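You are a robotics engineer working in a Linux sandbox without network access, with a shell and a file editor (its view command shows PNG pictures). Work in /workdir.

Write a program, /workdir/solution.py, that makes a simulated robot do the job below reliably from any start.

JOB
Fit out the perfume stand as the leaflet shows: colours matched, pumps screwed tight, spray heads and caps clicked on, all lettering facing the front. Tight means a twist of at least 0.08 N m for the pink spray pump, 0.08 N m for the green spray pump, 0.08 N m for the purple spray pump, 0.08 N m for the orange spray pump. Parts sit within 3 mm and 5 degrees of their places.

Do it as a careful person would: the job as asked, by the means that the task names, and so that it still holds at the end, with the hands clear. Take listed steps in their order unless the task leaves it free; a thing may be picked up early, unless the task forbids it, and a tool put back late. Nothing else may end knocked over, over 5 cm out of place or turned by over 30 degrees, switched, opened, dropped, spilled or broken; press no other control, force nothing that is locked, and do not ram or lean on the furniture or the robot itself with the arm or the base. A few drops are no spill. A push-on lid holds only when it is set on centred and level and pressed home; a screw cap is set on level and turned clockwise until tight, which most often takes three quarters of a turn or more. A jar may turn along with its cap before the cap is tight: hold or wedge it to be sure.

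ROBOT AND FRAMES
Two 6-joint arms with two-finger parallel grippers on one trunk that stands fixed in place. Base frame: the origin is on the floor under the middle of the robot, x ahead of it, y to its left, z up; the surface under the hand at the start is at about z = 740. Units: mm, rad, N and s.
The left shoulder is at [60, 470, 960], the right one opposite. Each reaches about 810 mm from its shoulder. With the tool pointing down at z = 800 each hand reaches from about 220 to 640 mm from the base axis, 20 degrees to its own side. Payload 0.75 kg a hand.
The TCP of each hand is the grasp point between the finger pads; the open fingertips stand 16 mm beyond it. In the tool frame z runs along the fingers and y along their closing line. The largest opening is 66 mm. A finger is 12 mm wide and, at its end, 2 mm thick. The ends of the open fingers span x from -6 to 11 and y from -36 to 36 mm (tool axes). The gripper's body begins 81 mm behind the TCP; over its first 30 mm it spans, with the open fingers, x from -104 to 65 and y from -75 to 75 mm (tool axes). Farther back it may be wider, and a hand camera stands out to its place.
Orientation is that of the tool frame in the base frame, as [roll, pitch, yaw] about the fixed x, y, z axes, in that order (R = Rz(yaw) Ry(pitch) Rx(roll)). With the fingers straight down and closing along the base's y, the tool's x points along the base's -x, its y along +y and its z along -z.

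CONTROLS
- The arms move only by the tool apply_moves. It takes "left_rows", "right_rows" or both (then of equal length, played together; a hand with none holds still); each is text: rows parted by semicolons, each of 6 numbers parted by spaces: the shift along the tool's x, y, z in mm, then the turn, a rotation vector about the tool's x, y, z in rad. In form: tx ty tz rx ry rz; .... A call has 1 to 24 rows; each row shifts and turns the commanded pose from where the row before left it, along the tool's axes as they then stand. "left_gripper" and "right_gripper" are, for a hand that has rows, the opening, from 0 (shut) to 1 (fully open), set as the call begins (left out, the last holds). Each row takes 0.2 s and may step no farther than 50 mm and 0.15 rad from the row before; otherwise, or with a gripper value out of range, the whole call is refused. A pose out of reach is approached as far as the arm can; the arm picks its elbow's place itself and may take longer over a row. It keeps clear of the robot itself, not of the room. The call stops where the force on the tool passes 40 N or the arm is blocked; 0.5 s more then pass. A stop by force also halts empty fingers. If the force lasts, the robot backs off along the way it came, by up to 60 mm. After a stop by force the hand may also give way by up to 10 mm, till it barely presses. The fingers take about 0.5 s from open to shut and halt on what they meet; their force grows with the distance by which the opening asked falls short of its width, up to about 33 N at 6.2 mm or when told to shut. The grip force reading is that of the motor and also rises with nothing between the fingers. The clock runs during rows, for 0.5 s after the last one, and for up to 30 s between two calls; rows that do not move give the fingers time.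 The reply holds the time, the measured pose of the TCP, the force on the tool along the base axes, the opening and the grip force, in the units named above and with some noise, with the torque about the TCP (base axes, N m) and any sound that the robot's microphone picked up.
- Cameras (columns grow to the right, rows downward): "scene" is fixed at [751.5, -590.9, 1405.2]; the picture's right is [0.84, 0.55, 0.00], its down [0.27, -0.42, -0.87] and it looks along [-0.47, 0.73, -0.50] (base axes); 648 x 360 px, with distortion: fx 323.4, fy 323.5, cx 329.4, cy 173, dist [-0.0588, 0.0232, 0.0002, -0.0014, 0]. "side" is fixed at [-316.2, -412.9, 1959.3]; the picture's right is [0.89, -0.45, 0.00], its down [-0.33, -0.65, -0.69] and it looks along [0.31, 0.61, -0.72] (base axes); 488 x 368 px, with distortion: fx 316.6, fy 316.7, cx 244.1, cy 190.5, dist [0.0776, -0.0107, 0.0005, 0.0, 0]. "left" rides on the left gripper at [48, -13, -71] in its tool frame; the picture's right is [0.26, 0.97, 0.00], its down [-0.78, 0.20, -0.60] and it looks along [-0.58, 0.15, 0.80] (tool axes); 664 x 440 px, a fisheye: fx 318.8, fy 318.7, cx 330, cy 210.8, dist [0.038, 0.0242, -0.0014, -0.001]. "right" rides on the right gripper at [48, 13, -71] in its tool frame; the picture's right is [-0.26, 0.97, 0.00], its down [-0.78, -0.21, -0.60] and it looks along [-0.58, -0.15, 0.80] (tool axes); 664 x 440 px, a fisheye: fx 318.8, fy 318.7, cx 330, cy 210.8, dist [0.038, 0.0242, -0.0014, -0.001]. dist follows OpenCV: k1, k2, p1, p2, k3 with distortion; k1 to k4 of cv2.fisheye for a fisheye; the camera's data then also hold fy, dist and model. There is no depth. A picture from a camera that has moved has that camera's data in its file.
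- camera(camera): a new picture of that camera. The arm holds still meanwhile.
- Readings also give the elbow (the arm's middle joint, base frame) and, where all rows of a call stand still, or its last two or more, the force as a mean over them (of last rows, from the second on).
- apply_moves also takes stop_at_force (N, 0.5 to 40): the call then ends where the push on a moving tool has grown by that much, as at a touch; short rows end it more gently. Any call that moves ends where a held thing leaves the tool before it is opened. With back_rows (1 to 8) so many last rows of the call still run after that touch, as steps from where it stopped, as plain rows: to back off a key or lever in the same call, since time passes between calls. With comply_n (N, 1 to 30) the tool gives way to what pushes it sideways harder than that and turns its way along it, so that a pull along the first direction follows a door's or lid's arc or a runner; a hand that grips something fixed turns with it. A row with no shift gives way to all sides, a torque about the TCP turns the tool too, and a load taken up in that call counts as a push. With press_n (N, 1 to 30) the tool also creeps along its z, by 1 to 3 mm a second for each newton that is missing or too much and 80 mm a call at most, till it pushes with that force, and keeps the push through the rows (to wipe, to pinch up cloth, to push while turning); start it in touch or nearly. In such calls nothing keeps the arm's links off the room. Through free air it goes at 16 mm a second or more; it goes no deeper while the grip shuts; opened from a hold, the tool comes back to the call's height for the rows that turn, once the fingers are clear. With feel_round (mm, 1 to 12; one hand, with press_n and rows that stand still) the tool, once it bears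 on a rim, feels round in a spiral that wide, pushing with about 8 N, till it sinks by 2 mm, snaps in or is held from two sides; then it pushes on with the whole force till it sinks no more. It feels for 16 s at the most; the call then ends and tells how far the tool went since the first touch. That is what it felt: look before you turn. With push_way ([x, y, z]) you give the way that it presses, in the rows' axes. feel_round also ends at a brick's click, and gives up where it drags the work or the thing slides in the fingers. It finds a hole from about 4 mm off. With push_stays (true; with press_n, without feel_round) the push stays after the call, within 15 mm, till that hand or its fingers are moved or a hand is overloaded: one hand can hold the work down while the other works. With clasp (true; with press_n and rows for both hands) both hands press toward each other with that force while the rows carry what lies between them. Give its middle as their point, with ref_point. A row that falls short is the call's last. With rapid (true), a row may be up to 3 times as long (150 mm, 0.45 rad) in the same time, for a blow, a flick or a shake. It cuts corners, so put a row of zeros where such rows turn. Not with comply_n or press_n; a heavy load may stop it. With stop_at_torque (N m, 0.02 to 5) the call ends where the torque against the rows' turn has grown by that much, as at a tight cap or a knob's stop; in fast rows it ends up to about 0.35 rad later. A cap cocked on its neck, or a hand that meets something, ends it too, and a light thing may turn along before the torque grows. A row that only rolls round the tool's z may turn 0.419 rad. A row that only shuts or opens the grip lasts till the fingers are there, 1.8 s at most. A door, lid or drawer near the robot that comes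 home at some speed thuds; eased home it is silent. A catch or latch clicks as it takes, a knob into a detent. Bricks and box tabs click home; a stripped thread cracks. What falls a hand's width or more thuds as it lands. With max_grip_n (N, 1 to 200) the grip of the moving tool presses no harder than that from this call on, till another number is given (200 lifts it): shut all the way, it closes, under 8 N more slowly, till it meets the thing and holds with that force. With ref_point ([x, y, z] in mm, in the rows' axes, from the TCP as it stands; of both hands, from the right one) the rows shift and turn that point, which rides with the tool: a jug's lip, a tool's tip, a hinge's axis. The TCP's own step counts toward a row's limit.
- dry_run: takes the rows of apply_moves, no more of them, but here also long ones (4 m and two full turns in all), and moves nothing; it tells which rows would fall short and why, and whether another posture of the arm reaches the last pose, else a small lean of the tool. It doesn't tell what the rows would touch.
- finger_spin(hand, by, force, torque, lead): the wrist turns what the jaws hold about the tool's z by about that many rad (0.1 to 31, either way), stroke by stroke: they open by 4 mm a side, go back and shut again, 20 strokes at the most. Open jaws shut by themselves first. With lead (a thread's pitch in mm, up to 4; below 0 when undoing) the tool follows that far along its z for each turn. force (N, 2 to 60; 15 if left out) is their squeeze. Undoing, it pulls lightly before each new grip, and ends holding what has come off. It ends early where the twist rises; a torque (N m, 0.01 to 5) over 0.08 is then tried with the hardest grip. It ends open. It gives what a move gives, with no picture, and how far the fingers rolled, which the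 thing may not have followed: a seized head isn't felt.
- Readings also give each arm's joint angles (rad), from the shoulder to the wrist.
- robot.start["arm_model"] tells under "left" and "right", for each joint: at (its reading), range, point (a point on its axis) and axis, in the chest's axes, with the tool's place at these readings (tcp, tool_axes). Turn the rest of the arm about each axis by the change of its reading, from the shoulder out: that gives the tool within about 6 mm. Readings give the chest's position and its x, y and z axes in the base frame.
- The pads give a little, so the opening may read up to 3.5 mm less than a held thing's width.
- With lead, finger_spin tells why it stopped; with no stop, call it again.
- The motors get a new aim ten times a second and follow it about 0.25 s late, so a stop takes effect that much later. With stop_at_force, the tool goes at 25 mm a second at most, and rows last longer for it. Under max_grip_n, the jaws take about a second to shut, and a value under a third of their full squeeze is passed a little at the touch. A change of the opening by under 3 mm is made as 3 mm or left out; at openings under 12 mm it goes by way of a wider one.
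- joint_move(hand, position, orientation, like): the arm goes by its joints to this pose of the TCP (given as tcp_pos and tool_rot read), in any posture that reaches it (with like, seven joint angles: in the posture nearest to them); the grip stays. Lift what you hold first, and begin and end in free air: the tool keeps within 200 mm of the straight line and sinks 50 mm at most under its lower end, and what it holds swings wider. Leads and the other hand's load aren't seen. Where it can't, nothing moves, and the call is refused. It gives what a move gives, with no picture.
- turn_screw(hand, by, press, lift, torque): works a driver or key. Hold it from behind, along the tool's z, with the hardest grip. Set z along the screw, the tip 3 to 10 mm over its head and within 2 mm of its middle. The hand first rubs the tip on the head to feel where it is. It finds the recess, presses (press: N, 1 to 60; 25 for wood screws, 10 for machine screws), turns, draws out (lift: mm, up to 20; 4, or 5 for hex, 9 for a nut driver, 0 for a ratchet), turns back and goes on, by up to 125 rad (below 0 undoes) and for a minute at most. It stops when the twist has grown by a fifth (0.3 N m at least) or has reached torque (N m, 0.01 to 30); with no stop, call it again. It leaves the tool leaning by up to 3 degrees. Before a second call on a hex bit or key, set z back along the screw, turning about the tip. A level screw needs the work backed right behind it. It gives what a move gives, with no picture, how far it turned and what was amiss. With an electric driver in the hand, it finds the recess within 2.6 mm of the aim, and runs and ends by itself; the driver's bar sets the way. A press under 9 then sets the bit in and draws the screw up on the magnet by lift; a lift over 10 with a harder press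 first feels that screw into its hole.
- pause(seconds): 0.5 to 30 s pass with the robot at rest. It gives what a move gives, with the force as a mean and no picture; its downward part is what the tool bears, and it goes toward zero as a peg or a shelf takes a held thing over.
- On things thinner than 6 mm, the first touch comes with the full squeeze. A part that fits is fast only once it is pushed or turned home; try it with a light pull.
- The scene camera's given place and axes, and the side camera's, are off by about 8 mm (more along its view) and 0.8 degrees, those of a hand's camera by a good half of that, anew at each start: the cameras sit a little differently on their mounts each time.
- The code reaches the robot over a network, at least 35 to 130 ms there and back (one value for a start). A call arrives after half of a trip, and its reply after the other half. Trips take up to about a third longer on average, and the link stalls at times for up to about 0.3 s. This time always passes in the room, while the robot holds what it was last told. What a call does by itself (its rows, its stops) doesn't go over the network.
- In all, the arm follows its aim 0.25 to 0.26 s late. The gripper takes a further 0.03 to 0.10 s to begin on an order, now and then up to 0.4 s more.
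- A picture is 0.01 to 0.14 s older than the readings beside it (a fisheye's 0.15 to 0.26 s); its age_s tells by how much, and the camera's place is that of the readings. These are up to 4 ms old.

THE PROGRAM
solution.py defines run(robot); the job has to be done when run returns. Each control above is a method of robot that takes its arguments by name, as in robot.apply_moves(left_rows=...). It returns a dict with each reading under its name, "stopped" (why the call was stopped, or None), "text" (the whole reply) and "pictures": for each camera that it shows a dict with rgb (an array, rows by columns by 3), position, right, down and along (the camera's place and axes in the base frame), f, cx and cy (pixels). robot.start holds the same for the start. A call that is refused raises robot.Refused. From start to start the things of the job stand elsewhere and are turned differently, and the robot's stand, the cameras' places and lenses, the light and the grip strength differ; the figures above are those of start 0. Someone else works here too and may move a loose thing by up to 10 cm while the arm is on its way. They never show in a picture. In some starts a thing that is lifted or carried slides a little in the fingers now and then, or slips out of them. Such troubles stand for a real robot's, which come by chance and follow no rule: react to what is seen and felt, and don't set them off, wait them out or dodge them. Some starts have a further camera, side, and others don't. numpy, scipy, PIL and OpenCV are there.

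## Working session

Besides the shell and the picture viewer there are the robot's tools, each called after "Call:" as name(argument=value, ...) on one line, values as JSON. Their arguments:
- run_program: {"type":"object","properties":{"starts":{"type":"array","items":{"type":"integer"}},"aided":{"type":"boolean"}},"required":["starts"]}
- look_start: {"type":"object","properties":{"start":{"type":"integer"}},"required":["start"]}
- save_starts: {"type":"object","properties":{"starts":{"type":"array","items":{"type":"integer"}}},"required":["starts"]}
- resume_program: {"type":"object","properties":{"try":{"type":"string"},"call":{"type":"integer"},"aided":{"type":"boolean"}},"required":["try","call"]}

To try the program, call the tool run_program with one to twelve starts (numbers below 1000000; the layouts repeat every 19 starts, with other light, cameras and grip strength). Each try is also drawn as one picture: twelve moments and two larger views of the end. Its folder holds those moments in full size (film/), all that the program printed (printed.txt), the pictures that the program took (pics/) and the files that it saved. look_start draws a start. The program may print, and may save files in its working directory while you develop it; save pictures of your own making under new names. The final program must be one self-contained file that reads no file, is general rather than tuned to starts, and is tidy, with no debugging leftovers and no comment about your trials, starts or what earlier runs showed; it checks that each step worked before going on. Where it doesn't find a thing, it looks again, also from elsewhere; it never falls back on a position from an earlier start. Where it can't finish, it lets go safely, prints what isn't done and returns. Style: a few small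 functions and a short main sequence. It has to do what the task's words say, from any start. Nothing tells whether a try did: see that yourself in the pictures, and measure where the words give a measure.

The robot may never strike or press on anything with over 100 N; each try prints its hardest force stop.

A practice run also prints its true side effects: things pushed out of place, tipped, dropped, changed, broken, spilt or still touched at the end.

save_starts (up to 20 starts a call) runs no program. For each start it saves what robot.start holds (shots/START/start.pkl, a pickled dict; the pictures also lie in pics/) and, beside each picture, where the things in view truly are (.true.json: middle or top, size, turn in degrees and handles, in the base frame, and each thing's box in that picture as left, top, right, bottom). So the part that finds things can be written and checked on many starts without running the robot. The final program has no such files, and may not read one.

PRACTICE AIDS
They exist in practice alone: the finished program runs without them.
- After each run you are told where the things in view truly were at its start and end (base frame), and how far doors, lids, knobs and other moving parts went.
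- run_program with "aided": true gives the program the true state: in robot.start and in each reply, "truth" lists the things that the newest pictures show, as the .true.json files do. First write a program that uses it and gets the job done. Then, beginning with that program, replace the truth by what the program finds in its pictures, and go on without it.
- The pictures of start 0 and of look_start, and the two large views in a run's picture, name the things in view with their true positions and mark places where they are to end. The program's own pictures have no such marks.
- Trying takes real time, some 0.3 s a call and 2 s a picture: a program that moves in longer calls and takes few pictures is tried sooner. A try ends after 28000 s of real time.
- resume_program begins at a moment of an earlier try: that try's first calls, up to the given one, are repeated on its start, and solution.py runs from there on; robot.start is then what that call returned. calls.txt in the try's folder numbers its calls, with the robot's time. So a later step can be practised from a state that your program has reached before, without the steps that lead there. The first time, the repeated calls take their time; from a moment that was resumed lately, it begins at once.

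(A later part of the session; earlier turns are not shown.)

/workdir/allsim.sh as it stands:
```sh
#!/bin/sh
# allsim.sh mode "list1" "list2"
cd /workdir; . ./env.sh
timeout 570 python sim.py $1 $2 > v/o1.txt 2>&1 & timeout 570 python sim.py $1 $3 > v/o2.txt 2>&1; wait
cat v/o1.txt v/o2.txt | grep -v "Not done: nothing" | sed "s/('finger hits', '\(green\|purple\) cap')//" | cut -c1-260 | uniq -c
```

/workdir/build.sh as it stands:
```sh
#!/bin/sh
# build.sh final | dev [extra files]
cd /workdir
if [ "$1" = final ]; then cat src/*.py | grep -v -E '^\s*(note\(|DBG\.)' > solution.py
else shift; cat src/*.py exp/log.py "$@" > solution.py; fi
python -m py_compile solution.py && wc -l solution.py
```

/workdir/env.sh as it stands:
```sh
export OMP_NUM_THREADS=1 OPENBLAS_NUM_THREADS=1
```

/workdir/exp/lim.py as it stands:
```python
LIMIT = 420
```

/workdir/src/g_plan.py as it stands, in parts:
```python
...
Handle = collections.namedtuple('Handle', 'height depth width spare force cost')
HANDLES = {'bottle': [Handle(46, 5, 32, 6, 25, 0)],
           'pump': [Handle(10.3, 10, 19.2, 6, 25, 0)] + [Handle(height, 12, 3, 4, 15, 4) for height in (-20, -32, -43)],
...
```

```bash
cd /workdir && cat src/h_bench.py src/i_watch.py
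```

```text
# ---------------------------------------------------------------- the bench: moving about and looking

def down(heading=0.0, pitch=0.0, roll=0.0, at=(0, 0, 0)):
    """A pose with the fingers down and the camera looking along the heading."""
    return frame(heading * Z, at) @ frame(-pitch * Y) @ frame(roll * X) @ frame(np.pi * Y)


def gaze(point, distance, heading, pitch, roll=0.0):
    """A tool pose from which the camera sees a point clear of the fingers."""
    return down(heading, pitch, roll, point) @ shift(0.24 * distance - 48, 0, 71 - distance)


def leaning(arm, point, angle):
    """A turn about a point that tips a hand above it back towards the shoulder."""
    return frame(rad(angle) * np.cross(unit((point - arm.shoulder) * [1, 1, 0]), Z), point)


class Bench:
    """The arms and all that is known about the things on the table."""

    def __init__(self, robot):
        self.arms = [Arm(robot, side) for side in ('left', 'right')]
        self.parts = {(kind, colour): Part(kind, colour) for kind in ('bottle', 'pump', 'head', 'cap') for colour in COLOURS}
        self.parts['plate', 'gold'] = Part('plate', 'gold')
        self.stand, self.fixtures, self.views, self.holes, self.holder, self.bare = None, [BASE_PLATE], [], [], [], []
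        self.floor, self.out, self.held, self.hold, self.upset = TABLE + 85, set(self.arms), None, None, False

    def solids(self, *without):
        return [solid for part in self.parts.values() if part not in without for solid in part.solids()]

    def furniture(self):
        return self.fixtures + ([] if self.stand is None else [carry(self.stand, block(120, 42.5, -30, 0))])

    def room(self, *without):
        return Room(self.floor, self.furniture() + self.solids(self.held, *without))

    def load(self):
        return None if self.held is None else carry(self.hold, self.held.corners[::5])

    def shift_stand(self, pose):
        """Takes a new pose of the stand, and moves what is in it along."""
        for part in self.parts.values():
            if part.fitted:
                part.pose = pose @ inv(self.stand) @ part.pose
        self.stand = pose

    def park(self, arm):
        if arm in self.out:
            arm.follow(route(arm, down(at=(290, 500 * arm.sign, 1020)), self.room(), arm.opening, self.load()))
            self.out.remove(arm)

    def move(self, arm, goal, opening=None, rest=0):
        """Takes a hand to a pose, with the other one out of its way."""
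        for other in self.out - {arm}:
            self.park(other)
        self.out.add(arm)
        path = route(arm, goal, self.room(), max(arm.opening, opening or 0), self.load())
        last = path[-2] if len(path) > 1 else arm.joints
        path = [*path[:-1], (last + 3 * path[-1]) / 4, path[-1]]
        arm.follow(path, rest, **({} if opening is None else {arm.side + '_gripper': opening / OPEN}))

    def clearance(self, tool, opening, least):
        """How far above a pose the hand is clear of everything."""
        return max(least, -float(self.room().headroom(tool, opening, self.load())))

    def rise(self, arm, least=20):
        """Lifts a hand straight up until it is clear, or as far as it reaches."""
        tool = arm.tool()
        goals = [shift(z=up) @ tool for up in np.linspace(self.clearance(tool, arm.opening, least), 0, 9)]
        arm.line(next((goal for goal in goals if arm.reaches(goal, -0.04)), tool), 10)

    def usable(self, arm, poses):
        """Those of some poses that a hand can safely take."""
        poses = np.array(poses)
        poses = poses[arm.reaches(poses, 0.04)]
        return poses[self.room().headroom(poses, OPEN if self.held is None else arm.opening, self.load()) > 0]

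    def look(self, arm, poses):
        """A picture from the first of these poses that the hand can get to, or None."""
        for pose in self.usable(arm, poses)[:4]:
            try:
                self.move(arm, pose, OPEN if self.held is None else None, rest=2)
            except NoWay:
                continue
            return self.picture(arm)

    def picture(self, arm):
        view = View(arm)
        view.load = [] if self.held is None else [carry(arm.tool() @ self.hold, corners) for corners, _ in self.held.pieces]
        return view

    def share_seen(self, arm, tool, points):
        """The share of some points that a hand's camera would see from a pose, with the fingers open."""
        view = next(view for view in self.views if view.arm is arm)
        return (view.labels_at(view.lens(carry(inv(tool @ arm.mount()), points))) != LABEL['hidden']).mean()

    def look_along(self, arm, tool, points=None):
        """Two pictures of the place that a tool pose aims at, from its left and its right, with some points in sight."""
        inward, views = unit((arm.shoulder - tool[:3, 3]) * [1, 1, 0]), []
        for side in (1, -1):
            poses = [shift(*up * Z + pull * inward) @ tool @ shift(-ahead, side * aside, -back)
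                     for pull in (0, 25, 60) for back in (55, 75, 100, 130) for aside, ahead, up in SIDE_STEPS]
            if points is not None:
                poses.sort(key=lambda pose: -min(round(5 * self.share_seen(arm, pose, points) - 0.3), 5))
            views.append(self.look(arm, poses))
        if not any(views):
            raise NoWay('the %s hand cannot look there' % arm.side)
        return [view for view in views if view]

    def circle(self, arm, centre, stations):
        """Pictures of a place from many sides. A station is a turn, a pitch, a roll and a distance."""
        bearing = np.arctan2(*(centre - arm.shoulder)[1::-1])
        views = [self.look(arm, [leaning(arm, centre, lean) @ gaze((0, 0, 0), distance + more, bearing + rad(turn), rad(pitch), rad(roll))
                                 for more in (0, 30, 60, 120) for lean in range(0, 50, 5)]) for turn, pitch, roll, distance in stations]
        return [view for view in views if view]

    def overview(self, arm, height):
        """Pictures of this arm's half of the table."""
        views = [self.look(arm, [down(rad(heading) * arm.sign, rad(pitch), 0, (x, y * arm.sign, height))])
                 for x, y, pitch, heading in OVERVIEW]
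        return [view for view in views if view]

    def nearest_arm(self, point):
        return min(self.arms, key=lambda arm: norm(arm.shoulder - point))


SIDE_STEPS = ((28, 15, 0), (28, 15, 25), (28, 0, 20), (28, -15, 0), (10, 30, 10), (10, -10, 0), (15, 0, 45))
OVERVIEW = ((230, 400, 0, 0), (390, 390, 12, 10), (390, 220, 12, 0), (230, 230, 0, 0), (230, 60, 0, 0), (360, 50, 12, -15))
STATIONS = ((0, 0, 0, 290), (60, 0, 0, 230), (100, 0, 20, 250), (45, 30, 0, 270),
            (0, 35, 0, 300), (-45, 25, 0, 260), (-100, 0, -20, 250), (-60, 0, 0, 230))


def calibrate_on_stand(bench):
    """Finds the stand and calibrates both arms on it."""
    for height in (1000, 1060):
        bench.views = [view for arm in bench.arms for view in bench.overview(arm, height)]
        sightings = [found for found in map(spot_stand, bench.views) if found]
        if sightings:
            break
    else:
        raise Trouble('the stand is not to be seen')
    bench.stand = max(sightings, key=lambda found: found[1][1].hits().sum())[0]
    stand_marks = [edges for _, marks in sightings for edges in marks]
    finger_marks = [finger_edges(view) for view in bench.views]
    bench.stand = calibrate(bench.arms, bench.stand, stand_marks, finger_marks)
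    for arm in bench.arms[::-1]:
        for view in bench.circle(arm, bench.stand[:3, 3], STATIONS):
            bench.views.append(view)
            found = spot_stand(view, bench.stand) or spot_stand(view)
            stand_marks += found[1] if found else []
        bench.stand = calibrate(bench.arms, bench.stand, stand_marks, finger_marks)
    for view in bench.views:
        view.place()
    for arm in bench.arms:
        arm.white = white_of([view for view in bench.views if view.arm is arm], bench.stand)


def add_holders(bench):
    """The pumps' rack and the plate's holder, which lie under those parts."""
    pumps = [bench.parts['pump', colour].pose for colour in COLOURS]
    bench.holes = [np.r_[pose[:2, 3], RACK_TOP] for pose in pumps if pose is not None and pose[2, 2] > 0.9]
    if len(bench.holes) > 1:
        a, b = max(itertools.combinations(bench.holes, 2), key=lambda pair: norm(pair[0] - pair[1]))
        rack = frame(np.arctan2(*(b - a)[1::-1]) * Z, (a + b) / 2 * [1, 1, 0])
        bench.fixtures.append(carry(rack, block(157 - norm(b - a) / 2, 15, TABLE, RACK_TOP)))
    if bench.parts['plate', 'gold'].pose is not None:
        bench.holder = bench.parts['plate', 'gold'].alike()
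        bench.fixtures.append(carry(bench.holder[0], block(66, 9, -9, 9)))


def survey(bench):
    """Finds everything on the table."""
    calibrate_on_stand(bench)
    bench.fixtures += find_leaflet(bench.views)
    bench.bare = bare_table(bench.views)
    identify(bench, bench.views, list(bench.parts.values()))
    search(bench)
    add_holders(bench)
    bench.floor = TABLE


# ---------------------------------------------------------------- keeping track of the things

def identify(bench, views, parts, low=WORKSPACE[0], high=WORKSPACE[1]):
    """Looks for parts in pictures, and tells which way round they are."""
    known = {None: [solid for solid in bench.fixtures if solid[:, 2].max() > RACK_TOP + 1]}
    for part in bench.parts.values():
        known.setdefault(part.colour, []).extend([] if part in parts else part.solids())
    find_parts(views, parts, known, low, high)
    for part in parts:
        if part.pose is not None:
            turn_right_way(views, part, bench.solids(part))
            part.last, part.inspected = part.middle(), False
        note('identify', part.name, None if part.pose is None else (part.pose[:3, 3], part.pose[:3, 2]), part.evidence)


def search(bench, wanted=None):
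    """Looks for each lost part from several sides: where it was last, or by its like, and then all over the table."""
    for part in bench.parts.values():
        if part.pose is None and (part is wanted or not part.searches):
            part.searches += 1
            like = [other.last for other in bench.parts.values() if other.kind == part.kind and other.last is not None]
            centre = np.r_[(np.mean(like or [bench.stand[:3, 3]], 0) if part.last is None else part.last)[:2], STAND_TOP]
            views = bench.circle(bench.nearest_arm(centre), centre, np.roll(STATIONS, part.searches, 0)[[0, 1, 3, 4, 6]])
            identify(bench, views, [part], centre - 160, centre + 160)
            if part.pose is None:
                views += [view for arm in bench.arms for view in bench.overview(arm, 1040 - 13 * (part.searches % 6))]
                identify(bench, views, [part])


def lose(part, why):
    part.pose, part.fitted = None, False
    raise Trouble('the %s %s' % (part.name, why))


def look_at(bench, spot, facing, room):
    """A picture that shows a small patch as squarely as a hand can manage, or None."""
    options = []
    for bearing, out, up in itertools.product(rad(np.arange(0, 360, 30)), (70, 120, 170), (130, 190)):
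        eye = spot + up * Z - out * np.array([np.cos(bearing), np.sin(bearing), 0])
        sharpness = unit(eye - spot) @ facing / norm(eye - spot)
        if sharpness > 0.0012 and room.gap(room.tight, np.eye(4), np.linspace(spot, eye, 30)[1:]) > 0:
            for arm, turn, lean in itertools.product(bench.arms, rad([0, -45, 45]), (0, 20, 40)):
                tool = leaning(arm, eye, lean) @ down(bearing + turn) @ shift(*-arm.mount()[:3, 3])
                if arm.reaches(tool, 0.04) and bench.share_seen(arm, tool, spot + 12 * RING[::4]) == 1:
                    options.append((sharpness * (1 if arm in bench.out else 0.6) - 1e-5 * lean, arm, tool))
    options.sort(key=lambda option: -option[0])
    for arm in dict.fromkeys(arm for _, arm, _ in options):
        view = bench.look(arm, [tool for _, other, tool in options if other is arm])
        if view:
            return view


def inspect(bench, part):
    """Looks at a part from more sides while it is not clear which way round it is."""
    tried = []
    while not part.inspected:
        rivals = [pose for pose, evidence in zip(part.alike(), part.evidence) if evidence > part.evidence[0] - 0.7]
        untried = [pose for pose in rivals if not any(np.allclose(pose, other, atol=0.1) for other in tried)]
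        part.inspected = len(rivals) == 1 or not untried
        if not part.inspected:
            tried.append(untried[0])
            spot, facing = carry(untried[0], part.mark.points.mean(0)), untried[0][:3, :3] @ part.mark.facing
            view = look_at(bench, spot, facing, bench.room(part))
            turn_right_way([view] if view else [], part, bench.solids(part))
            note('inspect', part.name, bool(view), part.evidence)


def notice_moves(bench, views):
    """Marks as lost the loose parts in whose places the pictures show nothing."""
    for part in bench.parts.values():
        if part.pose is not None and not part.fitted and part is not bench.held:
            points = part.middle() + 0.6 * (carry(part.pose, part.body[::5]) - part.middle())
            near = [view.past(in_front(view, part, bench.furniture())) for view in views
                    if norm(view.eye[:3, 3] - part.middle()) < 300]
            counts = votes(near, points).sum(1) / len(points)
            if counts[LABEL['wood']] + counts[LABEL['grey']] > 1.5 and counts[LABEL[part.colour]] < 0.02:
                note('gone', part.name, counts)
                part.pose = None


def locate(bench, part, views):
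    """Measures a loose part in close pictures."""
    others = [view.past(in_front(view, part, bench.solids(part))) for view in views]
    pose, _ = refine(others, part, part.pose)
    note('locate', part.name, pose[:3, 3] - part.pose[:3, 3], np.degrees(turn_of(pose @ inv(part.pose))), resemblance(others, part, pose))
    if resemblance(others, part, pose) < 0.7:
        lose(part, 'is not where it was')
    part.pose = pose
    part.last = part.middle()
    notice_moves(bench, views)


def measure_hold(bench, views):
    """Measures how the held part sits between the fingers. Gives how far it has moved there."""
    part, before = bench.held, bench.hold
    alike = bench.solids(*[other for other in bench.parts.values() if other.colour != part.colour or other is part])
    in_hand = [view.past(alike) for view in views]
    for view in in_hand:
        view.eye = view.arm.mount()
    downward = unit(views[0].arm.tool()[2, :3] * [-1, 0, -1])
    axes = frame(np.column_stack([np.cross(Y, downward), Y, downward]), (PAD, 0, part.handle.depth))
    fits = []
    for drop, tilt in itertools.product((0, 4, 8), rad([0, -12, 12])):
        pose, edges, _ = fit(part_edges(in_hand, part.colour, part.pieces), axes @ frame(tilt * Y, drop * Z) @ inv(axes) @ before,
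                             [0.01, 0.04, 0.01, 0.7, 0.4, 2], (10, 6, 4, 2, 2), axes)
        fits.append((share_found(edges, 15) - 0.1 * bool(fits), pose))
        if fits[0][0] > 0.6:
            break
    share, pose = max(fits, key=lambda found: found[0])
    note('hold', part.name, (inv(axes) @ pose @ inv(before) @ axes)[:3, 3], np.degrees(turn_of(inv(axes) @ pose @ inv(before) @ axes)), np.round([f[0] for f in fits], 2), sum(e.free.sum() for e in edges), views[0].opening)
    bench.hold = pose if share > 0.4 else before
    for view in views:
        view.load = [carry(view.arm.tool(view.joints) @ bench.hold, corners) for corners, _ in part.pieces]
    return norm(carry(before, part.corners) - carry(bench.hold, part.corners), axis=1).max()


def fit_stand(bench, views, guess, reaches=(12, 8, 5, 3, 2, 2)):
    """Fits the stand's edges where the parts leave them in sight. Gives its pose and the edges."""
    solids = [carry(guess @ inv(bench.stand), solid) if part.fitted else solid
              for part in bench.parts.values() if part is not bench.held for solid in part.solids()]
    clear = [view.past(solids + view.load) for view in views]
    return fit(stand_edges(clear), guess, [0.002, 0.002, 0.04, 4, 4, 1.5], reaches)[:2]


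def measure_stand(bench, views):
    """Measures the stand in close pictures. Tells whether it is still about where it was."""
    pose, edges = fit_stand(bench, views, bench.stand)
    note('stand', pose[:3, 3] - bench.stand[:3, 3], np.degrees(turn_of(pose @ inv(bench.stand))), share_found(edges), sum(e.free.sum() for e in edges))
    if in_sight(edges) > 40 and share_found(edges) < 0.35:
        find_stand_again(bench)
        return False
    bench.shift_stand(frame(yaw_of(pose) * Z, pose[:3, 3]))
    return True


def find_stand_again(bench):
    """Looks for the stand round its last place."""
    centre, arm = bench.stand[:3, 3], next(iter(bench.out))
    views = bench.circle(arm if bench.held else bench.nearest_arm(centre), centre, STATIONS[::2])
    guesses = [bench.stand] + [guess for view in views
                               for guess in stand_guesses(view, centre, 120, yaw_of(bench.stand) + rad(np.arange(-45, 46, 5)))[:3]]
    fits = [fit_stand(bench, views, guess, (10, 8, 6, 4, 3, 2)) for guess in guesses]
    pose, edges = max(fits, key=lambda found: sum(marks.hits().sum() for marks in found[1]))
    note('stand again', pose[:3, 3] - centre, share_found(edges))
    if share_found(edges) > 0.4:
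        bench.shift_stand(frame(yaw_of(pose) * Z, pose[:3, 3]))


def stack_of(bench, colour):
    """The parts of a colour that are in the stand, from the bottom up."""
    return [part for part in bench.parts.values() if part.colour == colour and part.fitted]


def measure_stack(bench, views, colour):
    """Fits a bottle in the stand, with what is on it, to pictures. Tells whether the top part is there, or None if it is hidden."""
    stack = stack_of(bench, colour)
    bottle, pieces = stack[0], [(block(15.9, 15.9, 20, 58.2, 1.3), True)] + (stack[0].pieces[1:] if len(stack) == 1 else [])
    for part in stack[1:]:
        height = carry(inv(bottle.pose), part.pose[:3, 3])[2]
        pieces = [piece for piece in pieces if piece[0][:, 2].min() < height - 3] + [(c + height * Z, paint) for c, paint in part.top]
    clear = [view.past(view.load + in_front(view, bottle, bench.solids(bench.held, *stack))) for view in views]
    pose, edges, _ = fit(part_edges(clear, colour, pieces), bottle.pose, [0.002, 0.002, 0.02, 1.5, 1.5, 1], (8, 6, 4, 3, 2, 2))
    top = [marks for marks in edges if len(stack) == 1 or marks.points[:, 2].min() > height - 0.1]
    note('stack', stack[-1].name, pose[:3, 3] - bottle.pose[:3, 3], share_found(edges), share_found(top), sum(e.free.sum() for e in top))
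    change = pose @ inv(bottle.pose)
    for part in stack if len(views) > 1 else []:
        part.pose = change @ part.pose
    return bool(share_found(top) > 0.25) if in_sight(top) > 12 else None
```

```bash
cd /workdir && cat src/j_work.py src/k_main.py exp/log.py
```

```text
# ---------------------------------------------------------------- carrying parts to their places

# A place: poses that are all the same to a part; how far above them it meets an opening and how far above them that
# guides it; and the forces that push it home. More than one force means that it has to click.
Place = collections.namedtuple('Place', 'poses entry guided forces')
SEATS = {'bottle': (-20, 20, 20, [3]), 'pump': (63, 55, 18, [2]), 'head': (77.7, 6.5, 6.5, [9, 14, 19]),
         'cap': (59.9, 32, 13, [9, 14, 19]), 'plate': (-9, 9, 9, [3])}
THREAD, PITCH = 3 * np.pi, 3.2
BRUSH = 11.0  # The slot lies so near the caps that the usual margin round the fingers has to be given up there.


def spun(part, pose):
    """The poses that differ from this one only by a turn that does not matter."""
    if part.kind not in ROUND:
        return [pose]
    if abs(pose[2, 2]) > 0.97:
        return [pose @ frame(rad(spin) * Z) for spin in range(0, 360, 15)]
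    return [pose @ frame((np.arctan2(-pose[2, 0], pose[2, 1]) + roll) * Z) for roll in rad([0, -10, 10])]


def seat_of(bench, part):
    """Where a part belongs: in the stand, or on the bottle of its colour."""
    height, *way = SEATS[part.kind]
    if part.kind in ROUND:
        base = bench.parts['bottle', part.colour].pose
    else:
        base = bench.stand @ shift(*(SLOT if part.kind == 'plate' else POCKETS[COLOURS.index(part.colour)]))
    return Place(spun(part, base @ shift(z=height)), *way)


def rests_for(bench, part, room):
    """Places to set a part down in between: on the bare table, or in the rack."""
    if part.kind == 'plate':
        return [Place([pose], *SEATS['plate'][1:]) for pose in bench.holder]
    yaws, middle = rad(np.arange(0, 360, 30)), part.body.mean(0) * Z
    standing = [frame(yaw * Z) for yaw in {'bottle': yaws, 'pump': []}.get(part.kind, [0])]
    side_up = np.round(np.arctan2(part.pose[2, 0], part.pose[2, 1]) / (np.pi / 2)) * np.pi / 2
    lying = [frame(yaw * Z) @ frame(rad(100.5 if part.kind == 'pump' else 90) * X) @ frame(side_up * Z) for yaw in yaws
             if part.kind == 'pump' or part.pose[2, 2] < 0.5]
    poses = [shift(*spot - carry(turn, middle) * [1, 1, 0] - carry(turn, part.corners)[:, 2].min() * Z) @ turn
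             for spot in bench.bare for turn in standing + lying]
    rests = [Place(spun(part, pose), 0, 0, [2]) for pose in poses
             if room.gap(room.wide, shift(z=TRAY_TOP + 8), carry(pose, part.corners[::3]) * [1, 1, 0]) > 0]
    holes = [hole for hole in bench.holes if part.kind == 'pump' and room.gap(room.tight, shift(*hole), 5 * RING) > -5
             and (part is bench.held or norm(hole - part.pose[:3, 3]) > 15)]
    return rests + [Place(spun(part, shift(*hole)), 48, 11, [2]) for hole in holes]


def place_costs(arms, part, handle, grasps, place, room):
    """For each arm and grasp, the cost at each of a place's poses."""
    poses, opening = np.array(place.poses), handle.width + 2 * (handle.spare - BRUSH * (part.kind == 'plate'))
    level = carry(poses[0], part.body)[:, 2].min() + 0.3
    tools = (poses[None] @ grasps[:, None]).reshape(-1, 4, 4)
    return hand_costs(arms, tools, room, opening, level, max(place.entry + 25, 50)).reshape(len(arms), len(grasps), -1)


def plan(bench, part):
    """The arm, the grasp and the place for the next move of a part. After mishaps, chance helps to choose others."""
    room, handles = bench.room(part), HANDLES[part.kind]
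    grasps, extras = map(np.array, zip(*(grasps_of(part.kind, handle) for handle in handles)))
    extras = extras[:, None] + np.random.default_rng(part.moves).uniform(0, 0.6 * min(part.mishaps, 3), (2, extras.shape[1]))

    def costs(place):
        return np.array([place_costs(bench.arms, part, *way, place, room) for way in zip(handles, grasps)])

    start = Place(spun(part, part.pose), 48 * (part.kind == 'pump' and part.pose[2, 2] > 0.9), 0, [])
    index, goal = first_leg(lambda place: (costs(place).min(-1) + extras / 2).ravel(),
                            start, seat_of(bench, part), rests_for(bench, part, room))
    if goal is None:
        lose(part, 'cannot be carried to its place')
    i, j, k = np.unravel_index(index, extras.shape)
    part.pose, pose = (place.poses[costs(place)[i, j, k].argmin()] for place in (start, goal))
    part.handle = handles[i]
    return bench.arms[j], grasps[i, k], goal._replace(poses=[pose])


def reach_round(bench, arm, tool, handle):
    """Lowers the open fingers round a part."""
    opening = handle.width + 2 * handle.spare
    bench.move(arm, shift(z=bench.clearance(tool, max(opening, arm.opening), 20)) @ tool, opening, rest=1)
    arm.descend(tool, handle.depth * Z, 1.3)


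def squeeze(arm, part, force):
    arm.grip(0, 6, max_grip_n=force)
    note('grip', arm.opening, arm.reply[arm.side + '_gripper_force'])
    if not -2.5 < arm.opening - part.handle.width < 1.5:
        raise Trouble('the fingers did not close well on the ' + part.name)


def pick(bench, arm, part, grasp):
    """Takes a part and lifts it clear."""
    views = bench.look_along(arm, part.pose @ grasp, carry(part.pose, part.body))
    locate(bench, part, views)
    if turn_right_way(views, part, bench.solids(part)) or any(p.pose is None and not p.searches for p in bench.parts.values()):
        raise Trouble('things are not as they seemed')
    reach_round(bench, arm, part.pose @ grasp, part.handle)
    squeeze(arm, part, part.handle.force)
    off = inv(arm.tool()) @ part.pose @ grasp
    bench.held, bench.hold = part, frame(turn_of(off) * Y, off[:3, 3] * [1, 0, 1]) @ inv(grasp)
    bench.rise(arm)


def let_go(bench, arm):
    part = bench.held
    arm.relax()
    bench.held, part.pose = None, arm.tool() @ bench.hold if not part.fitted else part.pose
    part.last, part.inspected = part.middle(), False
    arm.grip(part.handle.width + (3.6 if part.kind == 'plate' else 2 * part.handle.spare))
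    bench.rise(arm, 45)


def lower(bench, arm, place):
    """Lowers the held part into a place and pushes it home. Tells whether it got there."""
    part, pose, clicks = bench.held, place.poses[0], len(place.forces) > 1
    for _ in range(2):
        tool = shift(z=place.entry + 2) @ pose @ inv(bench.hold)
        bench.move(arm, shift(z=max(bench.clearance(tool, arm.opening, 0) - 10, 25)) @ tool, rest=1)
        if measure_hold(bench, [bench.picture(arm)]) < 3:
            break
    tool, tip, last = pose @ inv(bench.hold), carry(bench.hold, part.corners[:, 2].min() * Z), 4.5 if clicks else 2
    arm.descend(shift(z=place.entry + 2) @ tool, tip, 1 if place.entry else 3)
    for height in np.r_[np.arange(place.entry - 5, last + 3, -12), last] if place.entry else []:
        point = tip if height > place.guided else bench.hold[:3, 3]
        spot = carry(tool if height > place.guided - 6 else arm.tool(), point)
        if arm.glide(point, np.r_[spot[:2], carry(tool, point)[2] + height])[2] > (4.5 if clicks else 3):
            return False
    snaps = arm.snaps
    for force in place.forces:
        left = arm.push(tool[2, 3], force)
        if arm.snaps > snaps:
            return True
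    return left < 3 and not clicks


def seat(bench, arm, place):
    """Puts the held part into its seat, measuring the two afresh before each attempt."""
    part = bench.held
    for attempt in range(6):
        before = seat_of(bench, part).poses[0]
        views = bench.look_along(arm, shift(z=0.3 * place.entry) @ place.poses[0] @ inv(bench.hold))
        measure_hold(bench, views)
        steady = measure_stand(bench, views)
        if steady and part.kind in ROUND and measure_stack(bench, views, part.colour) is False:
            lose(stack_of(bench, part.colour)[-1], 'is not in its seat')
        place = place._replace(poses=[seat_of(bench, part).poses[0] @ inv(before) @ place.poses[0]])
        if not steady:
            continue
        nudge = 0.7 * (attempt > 1) * frame(2.4 * attempt * Z)[:3, 0]
        if lower(bench, arm, place._replace(poses=[shift(*nudge) @ place.poses[0]])):
            part.pose, part.fitted, part.turned, part.tight = place.poses[0], True, 0.0, False
            return let_go(bench, arm)
        arm.relax()
        bench.rise(arm)
    raise Trouble('the %s does not go into its seat' % part.name)


def set_down(bench, arm, place):
    """Sets the held part down at a rest."""
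    if not lower(bench, arm, place) and place.entry:
        raise Trouble('the %s does not go into its rest' % bench.held.name)
    let_go(bench, arm)


def transfer(bench, part):
    """Carries a part to its seat, or to a rest from which it gets there more easily."""
    inspect(bench, part)
    arm, grasp, place = plan(bench, part)
    final = norm(place.poses[0][:3, 3] - seat_of(bench, part).poses[0][:3, 3]) < 1
    note('TRANSFER', part.name, arm.side, 'lean', np.degrees(np.arccos(-np.array([(p @ grasp)[2, 2] for p in (part.pose, place.poses[0])]).clip(-1, 1))), final, place.poses[0][:3, 3])
    pick(bench, arm, part, grasp)
    (seat if final else set_down)(bench, arm, place)
    if final:
        check_seat(bench, arm, part)


def upright_grasp(bench, pump):
    """The arm and the tool pose that are most in line with a pump, with the wrist wound back."""
    spot = carry(pump.pose, pump.handle.height * Z)
    for lean in range(15):
        for arm in sorted(bench.arms, key=lambda arm: norm(arm.shoulder - spot) - 100 * (arm in bench.out)):
            joints = arm.solve(leaning(arm, spot, lean) @ down() @ shift(z=-pump.handle.depth))
            tool = arm.tool(np.r_[joints[:5], -2.7])
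            if not np.isnan(joints).any() and arm.reaches(tool, 0.1) and arm.reaches(shift(z=45) @ tool):
                note('SCREW', pump.name, arm.side, lean)
                return arm, tool
    raise Trouble('no hand can turn the ' + pump.name)


def screw(bench, pump):
    """Turns a pump clockwise, stroke by stroke, until the fingers slip on it at their hardest grip."""
    arm, tool = upright_grasp(bench, pump)
    before = pump.pose
    views = bench.look_along(arm, tool @ frame(2.7 * Z))
    if not measure_stand(bench, views):
        raise Trouble('the stand has been moved')
    if measure_stack(bench, views, pump.colour) is False:
        lose(pump, 'is not on its bottle')
    tool, free = shift(*(pump.pose - before)[:3, 3]) @ tool, None
    reach_round(bench, arm, tool, pump.handle)
    for stroke in range(7):
        angle = np.clip(THREAD + 0.55 - pump.turned, 0.8, 5.3)
        sink = np.clip(THREAD - pump.turned, 0, angle) * PITCH / 2 / np.pi
        squeeze(arm, pump, 200)
        twist = arm.roll(angle, 0.23, sink)
        pump.turned, pump.pose = pump.turned + angle, shift(z=-sink) @ pump.pose
        note('stroke', np.degrees(pump.turned), twist, arm.opening, arm.tool()[:3, 3] - tool[:3, 3], arm.reply['text'].partition('heard')[2])
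        free = twist if free is None and pump.turned < THREAD else free
        pump.tight = pump.turned > THREAD and twist > (free or 0.08) + 0.07
        arm.grip(31)
        if pump.tight or stroke == 6:
            break
        arm.roll(-angle, 0.41)
        tool = shift(z=-sink) @ tool
        if norm(arm.tool()[:3, 3] - tool[:3, 3]) > 1.5:
            bench.rise(arm)
            arm.descend(tool, pump.handle.depth * Z, 1.3)
    bench.rise(arm, 45)
    check_seat(bench, arm, pump)


def check_seat(bench, arm, part):
    """Looks at a part that has just been put in. A bottle with its label the wrong way counts as loose again."""
    if part.kind == 'plate':
        return
    views = [bench.picture(arm)]
    if not measure_stack(bench, views, part.colour):
        views = bench.look_along(arm, shift(z=-30) @ arm.tool())
        measure_stand(bench, views)
        if measure_stack(bench, views, part.colour) is False:
            lose(part, 'is not in its seat')
    if part.kind == 'bottle':
        turn_right_way(views, part, bench.solids(part))
        inspect(bench, part)
        part.fitted = part.pose[:3, 1] @ bench.stand[:3, 1] > 0.9


def recover(bench):
    """Frees the hand after a mishap: what it still holds is set down, and it rises clear."""
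    for arm in list(bench.out) if bench.upset else []:
        part = bench.held
        if part and arm.opening < part.handle.width / 2:
            part.pose, part.last, bench.held = None, arm.tool()[:3, 3], None
        if bench.held is None:
            arm.grip(min(arm.opening + 10, OPEN))
        arm.relax()
        bench.rise(arm, 30)
        if bench.held:
            room, grasp = bench.room(), inv(bench.hold)[None]
            options = [(cost + norm(pose[:3, 3] - arm.tool()[:3, 3]) / 200, place._replace(poses=[pose]))
                       for place in rests_for(bench, part, room)
                       for pose, cost in zip(place.poses, place_costs([arm], part, part.handle, grasp, place, room)[0, 0]) if cost < np.inf]
            if not options:
                raise Trouble('there is no place to set the %s down' % part.name)
            set_down(bench, arm, min(options, key=lambda option: option[0])[1])
    bench.upset = False


# ---------------------------------------------------------------- the job

STEPS = ('bottle', 'pump', 'head', 'cap', 'plate')


def next_part(bench):
    """The part to work on, in the leaflet's order. One that gives trouble waits for the others of its kind."""
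    due = [part for part in bench.parts.values() if not part.done() and part.mishaps < 8 and part.moves < 16
           and (part.kind not in ROUND or bench.parts[STEPS[STEPS.index(part.kind) - 1], part.colour].done())]
    return min(due, key=lambda part: (STEPS.index(part.kind), part.mishaps // 2), default=None)


def work_on(bench, part):
    recover(bench)
    search(bench, part)
    if part.pose is None:
        raise Trouble('the %s is not to be seen' % part.name)
    (screw if part.fitted else transfer)(bench, part)


def withdraw(bench):
    recover(bench)
    for arm in bench.arms:
        bench.park(arm)


def attempt(bench, step, *arguments):
    """Does a step, and tells whether it worked."""
    try:
        step(bench, *arguments)
        return True
    except (Trouble, bench.arms[0].robot.Refused, ValueError) as trouble:
        note('TROUBLE', trouble, '' if isinstance(trouble, Trouble) else traceback.format_exc())
        print(trouble)
        bench.upset = True
        return False


def run(robot):
    bench = Bench(robot)
    surveyed = any(attempt(bench, survey) for _ in range(2))
    while surveyed and next_part(bench):
        part = next_part(bench)
        part.moves += 1
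        part.mishaps += not attempt(bench, work_on, part)
    any(attempt(bench, withdraw) for _ in range(3))
    print('Not done:', ', '.join(part.name for part in bench.parts.values() if not part.done()) or 'nothing')


import pickle, traceback, time, os
np.set_printoptions(precision=2, suppress=True, linewidth=250)
DBG = []
DEV = {'views': [], 'log': [], 'calls': 0, 'time': 0, 'truth': {}, 'path': '.'}
def note(*a):
    if DBG and a[0] not in ('glide', 'lead'):
        DEV['log'].append(('DBG', list(DBG))); DBG.clear()
    DEV['log'].append((DEV['calls'], DEV['time'], len(DEV['views']), a))
    fmt = lambda x: '%.2f' % x if isinstance(x, (float, np.floating)) else '(' + ' '.join(map(fmt, x)) + ')' if isinstance(x, (tuple, list)) else str(x)
    with open(DEV['path'] + '/trace.txt', 'a') as f: f.write('c%d t%.0f v%d ' % (DEV['calls'], DEV['time'], len(DEV['views'])) + ' '.join(map(fmt, a)) + '\n')
LIMIT = 1e9
class TimeUp(BaseException): pass
class Spy:
    def __init__(s, robot): s.robot, s.start, s.Refused = robot, robot.start, robot.Refused
    def apply_moves(s, **k):
        r = s.robot.apply_moves(**k); DEV['calls'] += 1; DEV['time'] = r['time']
        if r['time'] > LIMIT: raise TimeUp
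        extra = [l for l in r['text'].split('\n') if l and not l.startswith(('time', 'left', 'right', 'chest'))]
        if extra or r['stopped']: note('TEXT', r['stopped'], ' '.join(extra))
        DEV.setdefault('moves', []).append((DEV['calls'], k, {x: v for x, v in r.items() if x not in ('pictures', 'truth')}))
        return r
    def camera(s, **k):
        r = s.robot.camera(**k); DEV['calls'] += 1
        DEV['truth'] = {**DEV['truth'], **{t['name']: t for t in r.get('truth') or []}}
        return r
_view_init = View.__init__
def _init(self, arm, picture=None):
    picture = picture or arm.robot.camera(camera=arm.side)['pictures'][arm.side]
    _view_init(self, arm, picture)
    self.index = len(DEV['views']); b = DEV['bench']
    DEV['views'].append(dict(side=arm.side, joints=arm.joints, opening=arm.opening, errors=arm.errors.copy(), tag='survey' if b.floor > TABLE else 'work', time=DEV['time'],
        truth=DEV['truth'], stand=b.stand, hold=b.hold, held=b.held and b.held.name, poses={p.name: (p.pose, p.fitted) for p in b.parts.values()},
        picture={**picture, 'rgb': cv2.imencode('.webp', picture['rgb'], [cv2.IMWRITE_WEBP_QUALITY, 97])[1]}))
View.__init__ = _init
_bench_init = Bench.__init__
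def _binit(self, robot):
    _bench_init(self, robot); DEV['bench'] = self
Bench.__init__ = _binit
def dump(robot):
    b = DEV['bench']
    D = {k: v for k, v in DEV.items() if k != 'bench'}
    D.update(start=dict(robot.start), errors=[a.errors for a in b.arms], white=[a.white for a in b.arms], fixtures=b.fixtures, bare=b.bare, holes=b.holes, holder=b.holder)
    D['log'] = [x if x[0] == 'DBG' else (*x[:3], tuple(str(y) if isinstance(y, Exception) else y for y in x[3])) for x in D['log']]
    pickle.dump(D, open(DEV['path'] + '/dev.pkl', 'wb'))
_survey = survey
def survey(bench):
    _survey(bench); DEV['stand'] = bench.stand; note('SURVEYED', len(bench.bare), 'cpu', time.process_time())
_run = run
def run(robot):
    try: _run(Spy(robot))
    except TimeUp: note('TIME UP')
    except Exception: note('CRASH', traceback.format_exc()); raise
    finally:
        note('END', 'cpu', time.process_time(), [p.name for p in DEV['bench'].parts.values() if not p.done()]); dump(robot)
```

```bash
cd /workdir && . ./env.sh && echo "LIMIT = 1800" > exp/lim.py && ./build.sh dev exp/lim.py && time ./allsim.sh q "0 2 3" "9 10 11"
```

```text
1769 solution.py
      1 0 calls 597 views 132 sim s 869 cpu 33 BAD [] WARN {}
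      1 2 calls 659 views 139 sim s 948 cpu 43 BAD [] WARN {}
      1 3 calls 629 views 139 sim s 852 cpu 35 BAD [] WARN {}
      1 9 calls 708 views 150 sim s 1013 cpu 46 BAD [] WARN {}
      1 10 calls 640 views 139 sim s 908 cpu 38 BAD [] WARN {}
      1 11 calls 651 views 139 sim s 952 cpu 41 BAD [] WARN {}
real	2m4.280s
user	3m52.785s
sys	0m1.829s
```

```bash
cd /workdir && . ./env.sh && sed -i "s/'bottle': \[Handle(46, 5, 32, 6, 25, 0)\]/'bottle': [Handle(46, 7, 32, 6, 25, 0)]/" src/g_plan.py && grep -n "Handle(46" src/g_plan.py && ./build.sh dev exp/lim.py && cp -r src v/src_ctx8a
```

```text
15:HANDLES = {'bottle': [Handle(46, 7, 32, 6, 25, 0)],
1769 solution.py
```

Call:
run_program(starts=[57,59,66,67], aided=true)

```text
start 57: the program ran to its end; ended at 1801 s after 1163 calls; force stops 0; side effects: none; picture: runs/020_start57/film.png
truly, at the start (base frame, mm): tester stand middle [395.0, 93.0, 755.0], turned 110.0 degrees; pink perfume bottle middle [543.0, 400.0, 775.0], turned -121.0 degrees; green perfume bottle middle [356.0, 369.0, 783.0], turned -77.0 degrees; purple perfume bottle middle [480.0, 330.0, 783.0], turned 9.0 degrees; orange perfume bottle middle [368.0, 310.0, 783.0], turned -134.0 degrees; name plate middle [315.0, 358.0, 760.0], turned -91.0 degrees; pink spray pump middle [490.0, -138.0, 791.0], turned -90.0 degrees; pink spray head middle [350.0, -228.0, 755.0], turned -90.0 degrees; pink perfume cap middle [415.0, -183.0, 767.0], turned -90.0 degrees; green spray pump middle [490.0, -228.0, 791.0], turned -90.0 degrees; green spray head middle [350.0, -93.0, 755.0], turned -90.0 degrees; green perfume cap middle [415.0, -138.0, 767.0], turned -90.0 degrees; purple spray pump middle [490.0, -93.0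, 791.0], turned -90.0 degrees; purple spray head middle [350.0, -182.0, 755.0], turned -90.0 degrees; purple perfume cap middle [415.0, -228.0, 767.0], turned -90.0 degrees; orange spray pump middle [490.0, -183.0, 791.0], turned -90.0 degrees
truly, at the end (base frame, mm): tester stand middle [395.0, 93.0, 755.0], turned 110.0 degrees; pink perfume bottle middle [413.0, 9.0, 785.0], turned 109.0 degrees; green perfume bottle middle [394.0, 62.0, 785.0], turned 110.0 degrees; purple perfume bottle middle [375.0, 116.0, 785.0], turned 110.0 degrees; orange perfume bottle middle [356.0, 169.0, 785.0], turned 110.0 degrees; name plate middle [313.0, 358.0, 760.0], turned -91.0 degrees; pink spray pump middle [413.0, 9.0, 798.0], turned 98.0 degrees; pink spray head middle [413.0, 9.0, 835.0], turned -53.0 degrees; pink perfume cap middle [417.0, -178.0, 767.0], turned -92.0 degrees; green spray pump middle [394.0, 62.0, 798.0], turned 135.0 degrees; green perfume cap middle [394.0, 62.0, 829.0], turned -80.0 degrees; purple spray pump middle [375.0, 116.0, 798.0], turned 138.0 degrees; purple perfume cap middle [375.0, 116.0, 829.0], turned -119.0 degrees; orange spray pump middle [356.0, 169.0, 798.0], turned -124.0 degrees; orange perfume cap middle [356.0, 169.0, 829.0], turned 66.0 degrees; bottle board middle [398.0, 358.0, 748.0], turned -91.0 degrees
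the fingers did not close well on the green pump
the fingers did not close well on the green pump
the fingers did not close well on the orange pump
the fingers did not close well on the orange pump
the fingers did not close well on the orange pump
the right hand did not get to its place
the pink head is not in its seat
the pink head is not to be seen
the pink head is not to be seen
the pink head is not to be seen
the pink head is not to be seen
the pink head is not to be seen
the pink head is not to be seen
the pink head is not to be seen
the gold plate does not go into its seat
the gold plate does not go into its rest

start 59: the program ran to its end; ended at 1037 s after 769 calls; force stops 0; side effects: pf lavender pump is still touched; picture: runs/020_start59/film.png
truly, at the start (base frame, mm): tester stand middle [498.0, 52.0, 755.0], turned 85.0 degrees; pink perfume bottle middle [642.0, 319.0, 775.0], turned -39.0 degrees; green perfume bottle middle [379.0, 408.0, 756.0], turned 121.0 degrees; purple perfume bottle middle [544.0, 229.0, 783.0], turned -68.0 degrees; orange perfume bottle middle [447.0, 218.0, 783.0], turned -4.0 degrees; name plate middle [362.0, 268.0, 760.0], turned -89.0 degrees; pink spray pump middle [540.0, -187.0, 791.0], turned -90.0 degrees; pink spray head middle [400.0, -278.0, 755.0], turned -90.0 degrees; pink perfume cap middle [465.0, -233.0, 767.0], turned -90.0 degrees; green spray pump middle [540.0, -278.0, 791.0], turned -90.0 degrees; green spray head middle [400.0, -143.0, 755.0], turned -90.0 degrees; green perfume cap middle [465.0, -188.0, 767.0], turned -90.0 degrees; purple spray pump middle [540.0, -143.0, 791.0], turned -90.0 degrees; purple spray head middle [400.0, -233.0, 755.0], turned -90.0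 degrees; purple perfume cap middle [481.0, -294.0, 761.0], turned 149.0 degrees; orange spray pump middle [540.0, -233.0, 791.0], turned -90.0 degrees
truly, at the end (base frame, mm): tester stand middle [498.0, 52.0, 755.0], turned 85.0 degrees; pink perfume bottle middle [479.0, -32.0, 785.0], turned 84.0 degrees; green perfume bottle middle [485.0, 25.0, 785.0], turned 85.0 degrees; purple perfume bottle middle [542.0, -141.0, 837.0], turned 33.0 degrees; orange perfume bottle middle [494.0, 138.0, 785.0], turned 83.0 degrees; name plate middle [362.0, 268.0, 760.0], turned -89.0 degrees; pink spray pump middle [479.0, -32.0, 798.0], turned 101.0 degrees; pink perfume cap middle [465.0, -231.0, 767.0], turned -90.0 degrees; green spray pump middle [485.0, 25.0, 798.0], turned 161.0 degrees; green perfume cap middle [465.0, -186.0, 767.0], turned -90.0 degrees; purple spray pump middle [542.0, -141.0, 854.0], turned -74.0 degrees; purple spray head middle [400.0, -231.0, 755.0], turned -90.0 degrees; purple perfume cap middle [481.0, -293.0, 761.0], turned 148.0 degrees; orange spray pump middle [494.0, 138.0, 798.0], turned 174.0 degrees; orange perfume cap middle [466.0, -141.0, 767.0], turned -90.0 degrees; pump board middle [470.0, -209.0, 771.0], turned -90.0 degrees
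the left hand did not get to its place
the fingers did not close well on the purple pump
the fingers did not close well on the purple pump
the purple bottle is not in its seat
the right hand did not get to its place
the right hand did not get to its place
the right hand did not get to its place
the right hand did not get to its place
the right hand did not get to its place
the right hand did not get to its place
the right hand did not get to its place
the right hand did not get to its place
the right hand did not get to its place
the right hand did not get to its place
the right hand did not get to its place
the right hand did not get to its place
the right hand did not get to its place
the right hand did not get to its place
the right hand did not get to its place
the right hand did not get to its place
the right hand did not get to its place
the right hand did not get to its place
the right hand did not get to its place
the right hand did not get to its place
the right hand did not get to its place
the right hand did not get to its place
the right hand did not get to its place
the right hand did not get to its place
the right hand did not get to its place
the right hand did not get to its place
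the right hand did not get to its place
the right hand did not get to its place
the right hand did not get to its place
the right hand did not get to its place
the right hand did not get to its place
the right hand did not get to its place
the right hand did not get to its place
the right hand did not get to its place
the right hand did not get to its place
the right hand did not get to its place
the right hand did not get to its place
the right hand did not get to its place
the right hand did not get to its place
the right hand did not get to its place
the right hand did not get to its place
the right hand did not get to its place
the right hand did not get to its place
Not done: purple bottle, purple pump, pink head, green head, purple head, orange head, pink cap, green cap, purple cap, orange cap, gold plate

start 66: the program ran to its end; ended at 1603 s after 1058 calls; force stops 0; side effects: none; picture: runs/020_start66/film.png
truly, at the start (base frame, mm): tester stand middle [475.0, 56.0, 755.0], turned -98.0 degrees; pink perfume bottle middle [639.0, 304.0, 775.0], turned 159.0 degrees; green perfume bottle middle [422.0, 346.0, 783.0], turned 11.0 degrees; purple perfume bottle middle [602.0, 219.0, 756.0], turned 49.0 degrees; orange perfume bottle middle [429.0, 279.0, 783.0], turned -107.0 degrees; name plate middle [366.0, 326.0, 760.0], turned -100.0 degrees; pink spray pump middle [483.0, -172.0, 761.0], turned -142.0 degrees; pink spray head middle [394.0, -261.0, 755.0], turned -160.0 degrees; pink perfume cap middle [444.0, -214.0, 767.0], turned -92.0 degrees; green spray pump middle [518.0, -261.0, 791.0], turned -92.0 degrees; green spray head middle [382.0, -122.0, 755.0], turned -92.0 degrees; green perfume cap middle [446.0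, -169.0, 767.0], turned -92.0 degrees; purple spray pump middle [522.0, -126.0, 791.0], turned -92.0 degrees; purple spray head middle [379.0, -212.0, 755.0], turned -92.0 degrees; purple perfume cap middle [443.0, -259.0, 767.0], turned -92.0 degrees; orange spray pump middle [519.0, -216.0, 791.0], turned -92.0 degrees
truly, at the end (base frame, mm): tester stand middle [475.0, 56.0, 755.0], turned -98.0 degrees; pink perfume bottle middle [499.0, 138.0, 785.0], turned -99.0 degrees; green perfume bottle middle [489.0, 82.0, 785.0], turned -98.0 degrees; purple perfume bottle middle [481.0, 25.0, 785.0], turned -98.0 degrees; orange perfume bottle middle [474.0, -31.0, 785.0], turned -98.0 degrees; name plate middle [366.0, 326.0, 760.0], turned -100.0 degrees; pink spray pump middle [499.0, 138.0, 798.0], turned -53.0 degrees; pink perfume cap middle [499.0, 138.0, 829.0], turned -62.0 degrees; green spray pump middle [489.0, 82.0, 798.0], turned 165.0 degrees; green perfume cap middle [489.0, 82.0, 829.0], turned -117.0 degrees; purple spray pump middle [481.0, 25.0, 798.0], turned 104.0 degrees; purple perfume cap middle [481.0, 25.0, 829.0], turned -18.0 degrees; orange spray pump middle [474.0, -31.0, 798.0], turned 110.0 degrees; orange perfume cap middle [474.0, -31.0, 829.0], turned -95.0 degrees; bottle board middle [450.0, 311.0, 748.0], turned -100.0 degrees; blue towel middle [476.0, -686.0, 745.0], its own corners [[470.0, -741.0, 748.0], [341.0, -855.0, 743.0], [583.0, -857.0, 743.0], [629.0, -559.0, 743.0]], 72% lying open
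the fingers did not close well on the green pump
the fingers did not close well on the green pump
the left hand did not get to its place
the left hand did not get to its place
the fingers did not close well on the green pump
the fingers did not close well on the green pump
the pink cap is not where it was
the right hand did not get to its place
the right hand did not get to its place
the gold plate cannot be carried to its place
the gold plate cannot be carried to its place
the gold plate cannot be carried to its place
the gold plate cannot be carried to its place
the gold plate cannot be carried to its place
the gold plate cannot be carried to its place
the gold plate cannot be carried to its place
the gold plate cannot be carried to its place
Not done: gold plate

start 67: the program ran to its end; ended at 1801 s after 1152 calls; force stops 0; side effects: none; picture: runs/020_start67/film.png
truly, at the start (base frame, mm): tester stand middle [316.0, 55.0, 755.0], turned -140.0 degrees; pink perfume bottle middle [401.0, 330.0, 783.0], turned 121.0 degrees; green perfume bottle middle [291.0, 401.0, 756.0], turned 167.0 degrees; purple perfume bottle middle [445.0, 247.0, 756.0], turned -89.0 degrees; orange perfume bottle middle [243.0, 300.0, 783.0], turned 79.0 degrees; name plate middle [209.0, 286.0, 760.0], turned -92.0 degrees; pink spray pump middle [390.0, -188.0, 791.0], turned -90.0 degrees; pink spray head middle [250.0, -278.0, 755.0], turned -90.0 degrees; pink perfume cap middle [315.0, -233.0, 767.0], turned -90.0 degrees; green spray pump middle [390.0, -278.0, 791.0], turned -90.0 degrees; green spray head middle [250.0, -143.0, 755.0], turned -90.0 degrees; green perfume cap middle [315.0, -188.0, 767.0], turned -90.0 degrees; purple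 spray pump middle [356.0, -112.0, 753.0], turned 156.0 degrees; purple spray head middle [250.0, -233.0, 755.0], turned -90.0 degrees; purple perfume cap middle [315.0, -278.0, 767.0], turned -90.0 degrees; orange spray pump middle [390.0, -233.0, 791.0], turned -90.0 degrees
truly, at the end (base frame, mm): tester stand middle [316.0, 55.0, 755.0], turned -140.0 degrees; pink perfume bottle middle [388.0, 102.0, 785.0], turned -140.0 degrees; green perfume bottle middle [344.0, 65.0, 785.0], turned -140.0 degrees; purple perfume bottle middle [301.0, 28.0, 785.0], turned -140.0 degrees; orange perfume bottle middle [258.0, -9.0, 785.0], turned -140.0 degrees; pink spray pump middle [388.0, 102.0, 798.0], turned 139.0 degrees; pink perfume cap middle [314.0, -233.0, 767.0], turned -91.0 degrees; green spray pump middle [344.0, 65.0, 798.0], turned 116.0 degrees; green perfume cap middle [344.0, 65.0, 829.0], turned -112.0 degrees; purple spray pump middle [301.0, 28.0, 798.0], turned 19.0 degrees; purple perfume cap middle [301.0, 28.0, 829.0], turned -75.0 degrees; orange spray pump middle [258.0, -9.0, 798.0], turned 131.0 degrees; orange perfume cap middle [258.0, -9.0, 829.0], turned -75.0 degrees; bottle board middle [294.0, 283.0, 748.0], turned -92.0 degrees; blue towel middle [326.0, -686.0, 745.0], its own corners [[320.0, -741.0, 748.0], [191.0, -855.0, 743.0], [433.0, -857.0, 743.0], [479.0, -559.0, 743.0]], 72% lying open; pump board middle [320.0, -210.0, 771.0], turned -91.0 degrees
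the right hand did not get to its place
the pink head is not in its seat
the pink head is not to be seen
the pink head is not to be seen
the pink head is not to be seen
the pink head is not to be seen
the pink head is not to be seen
the pink head is not to be seen
the gold plate cannot be carried to its place
the gold plate cannot be carried to its place
```

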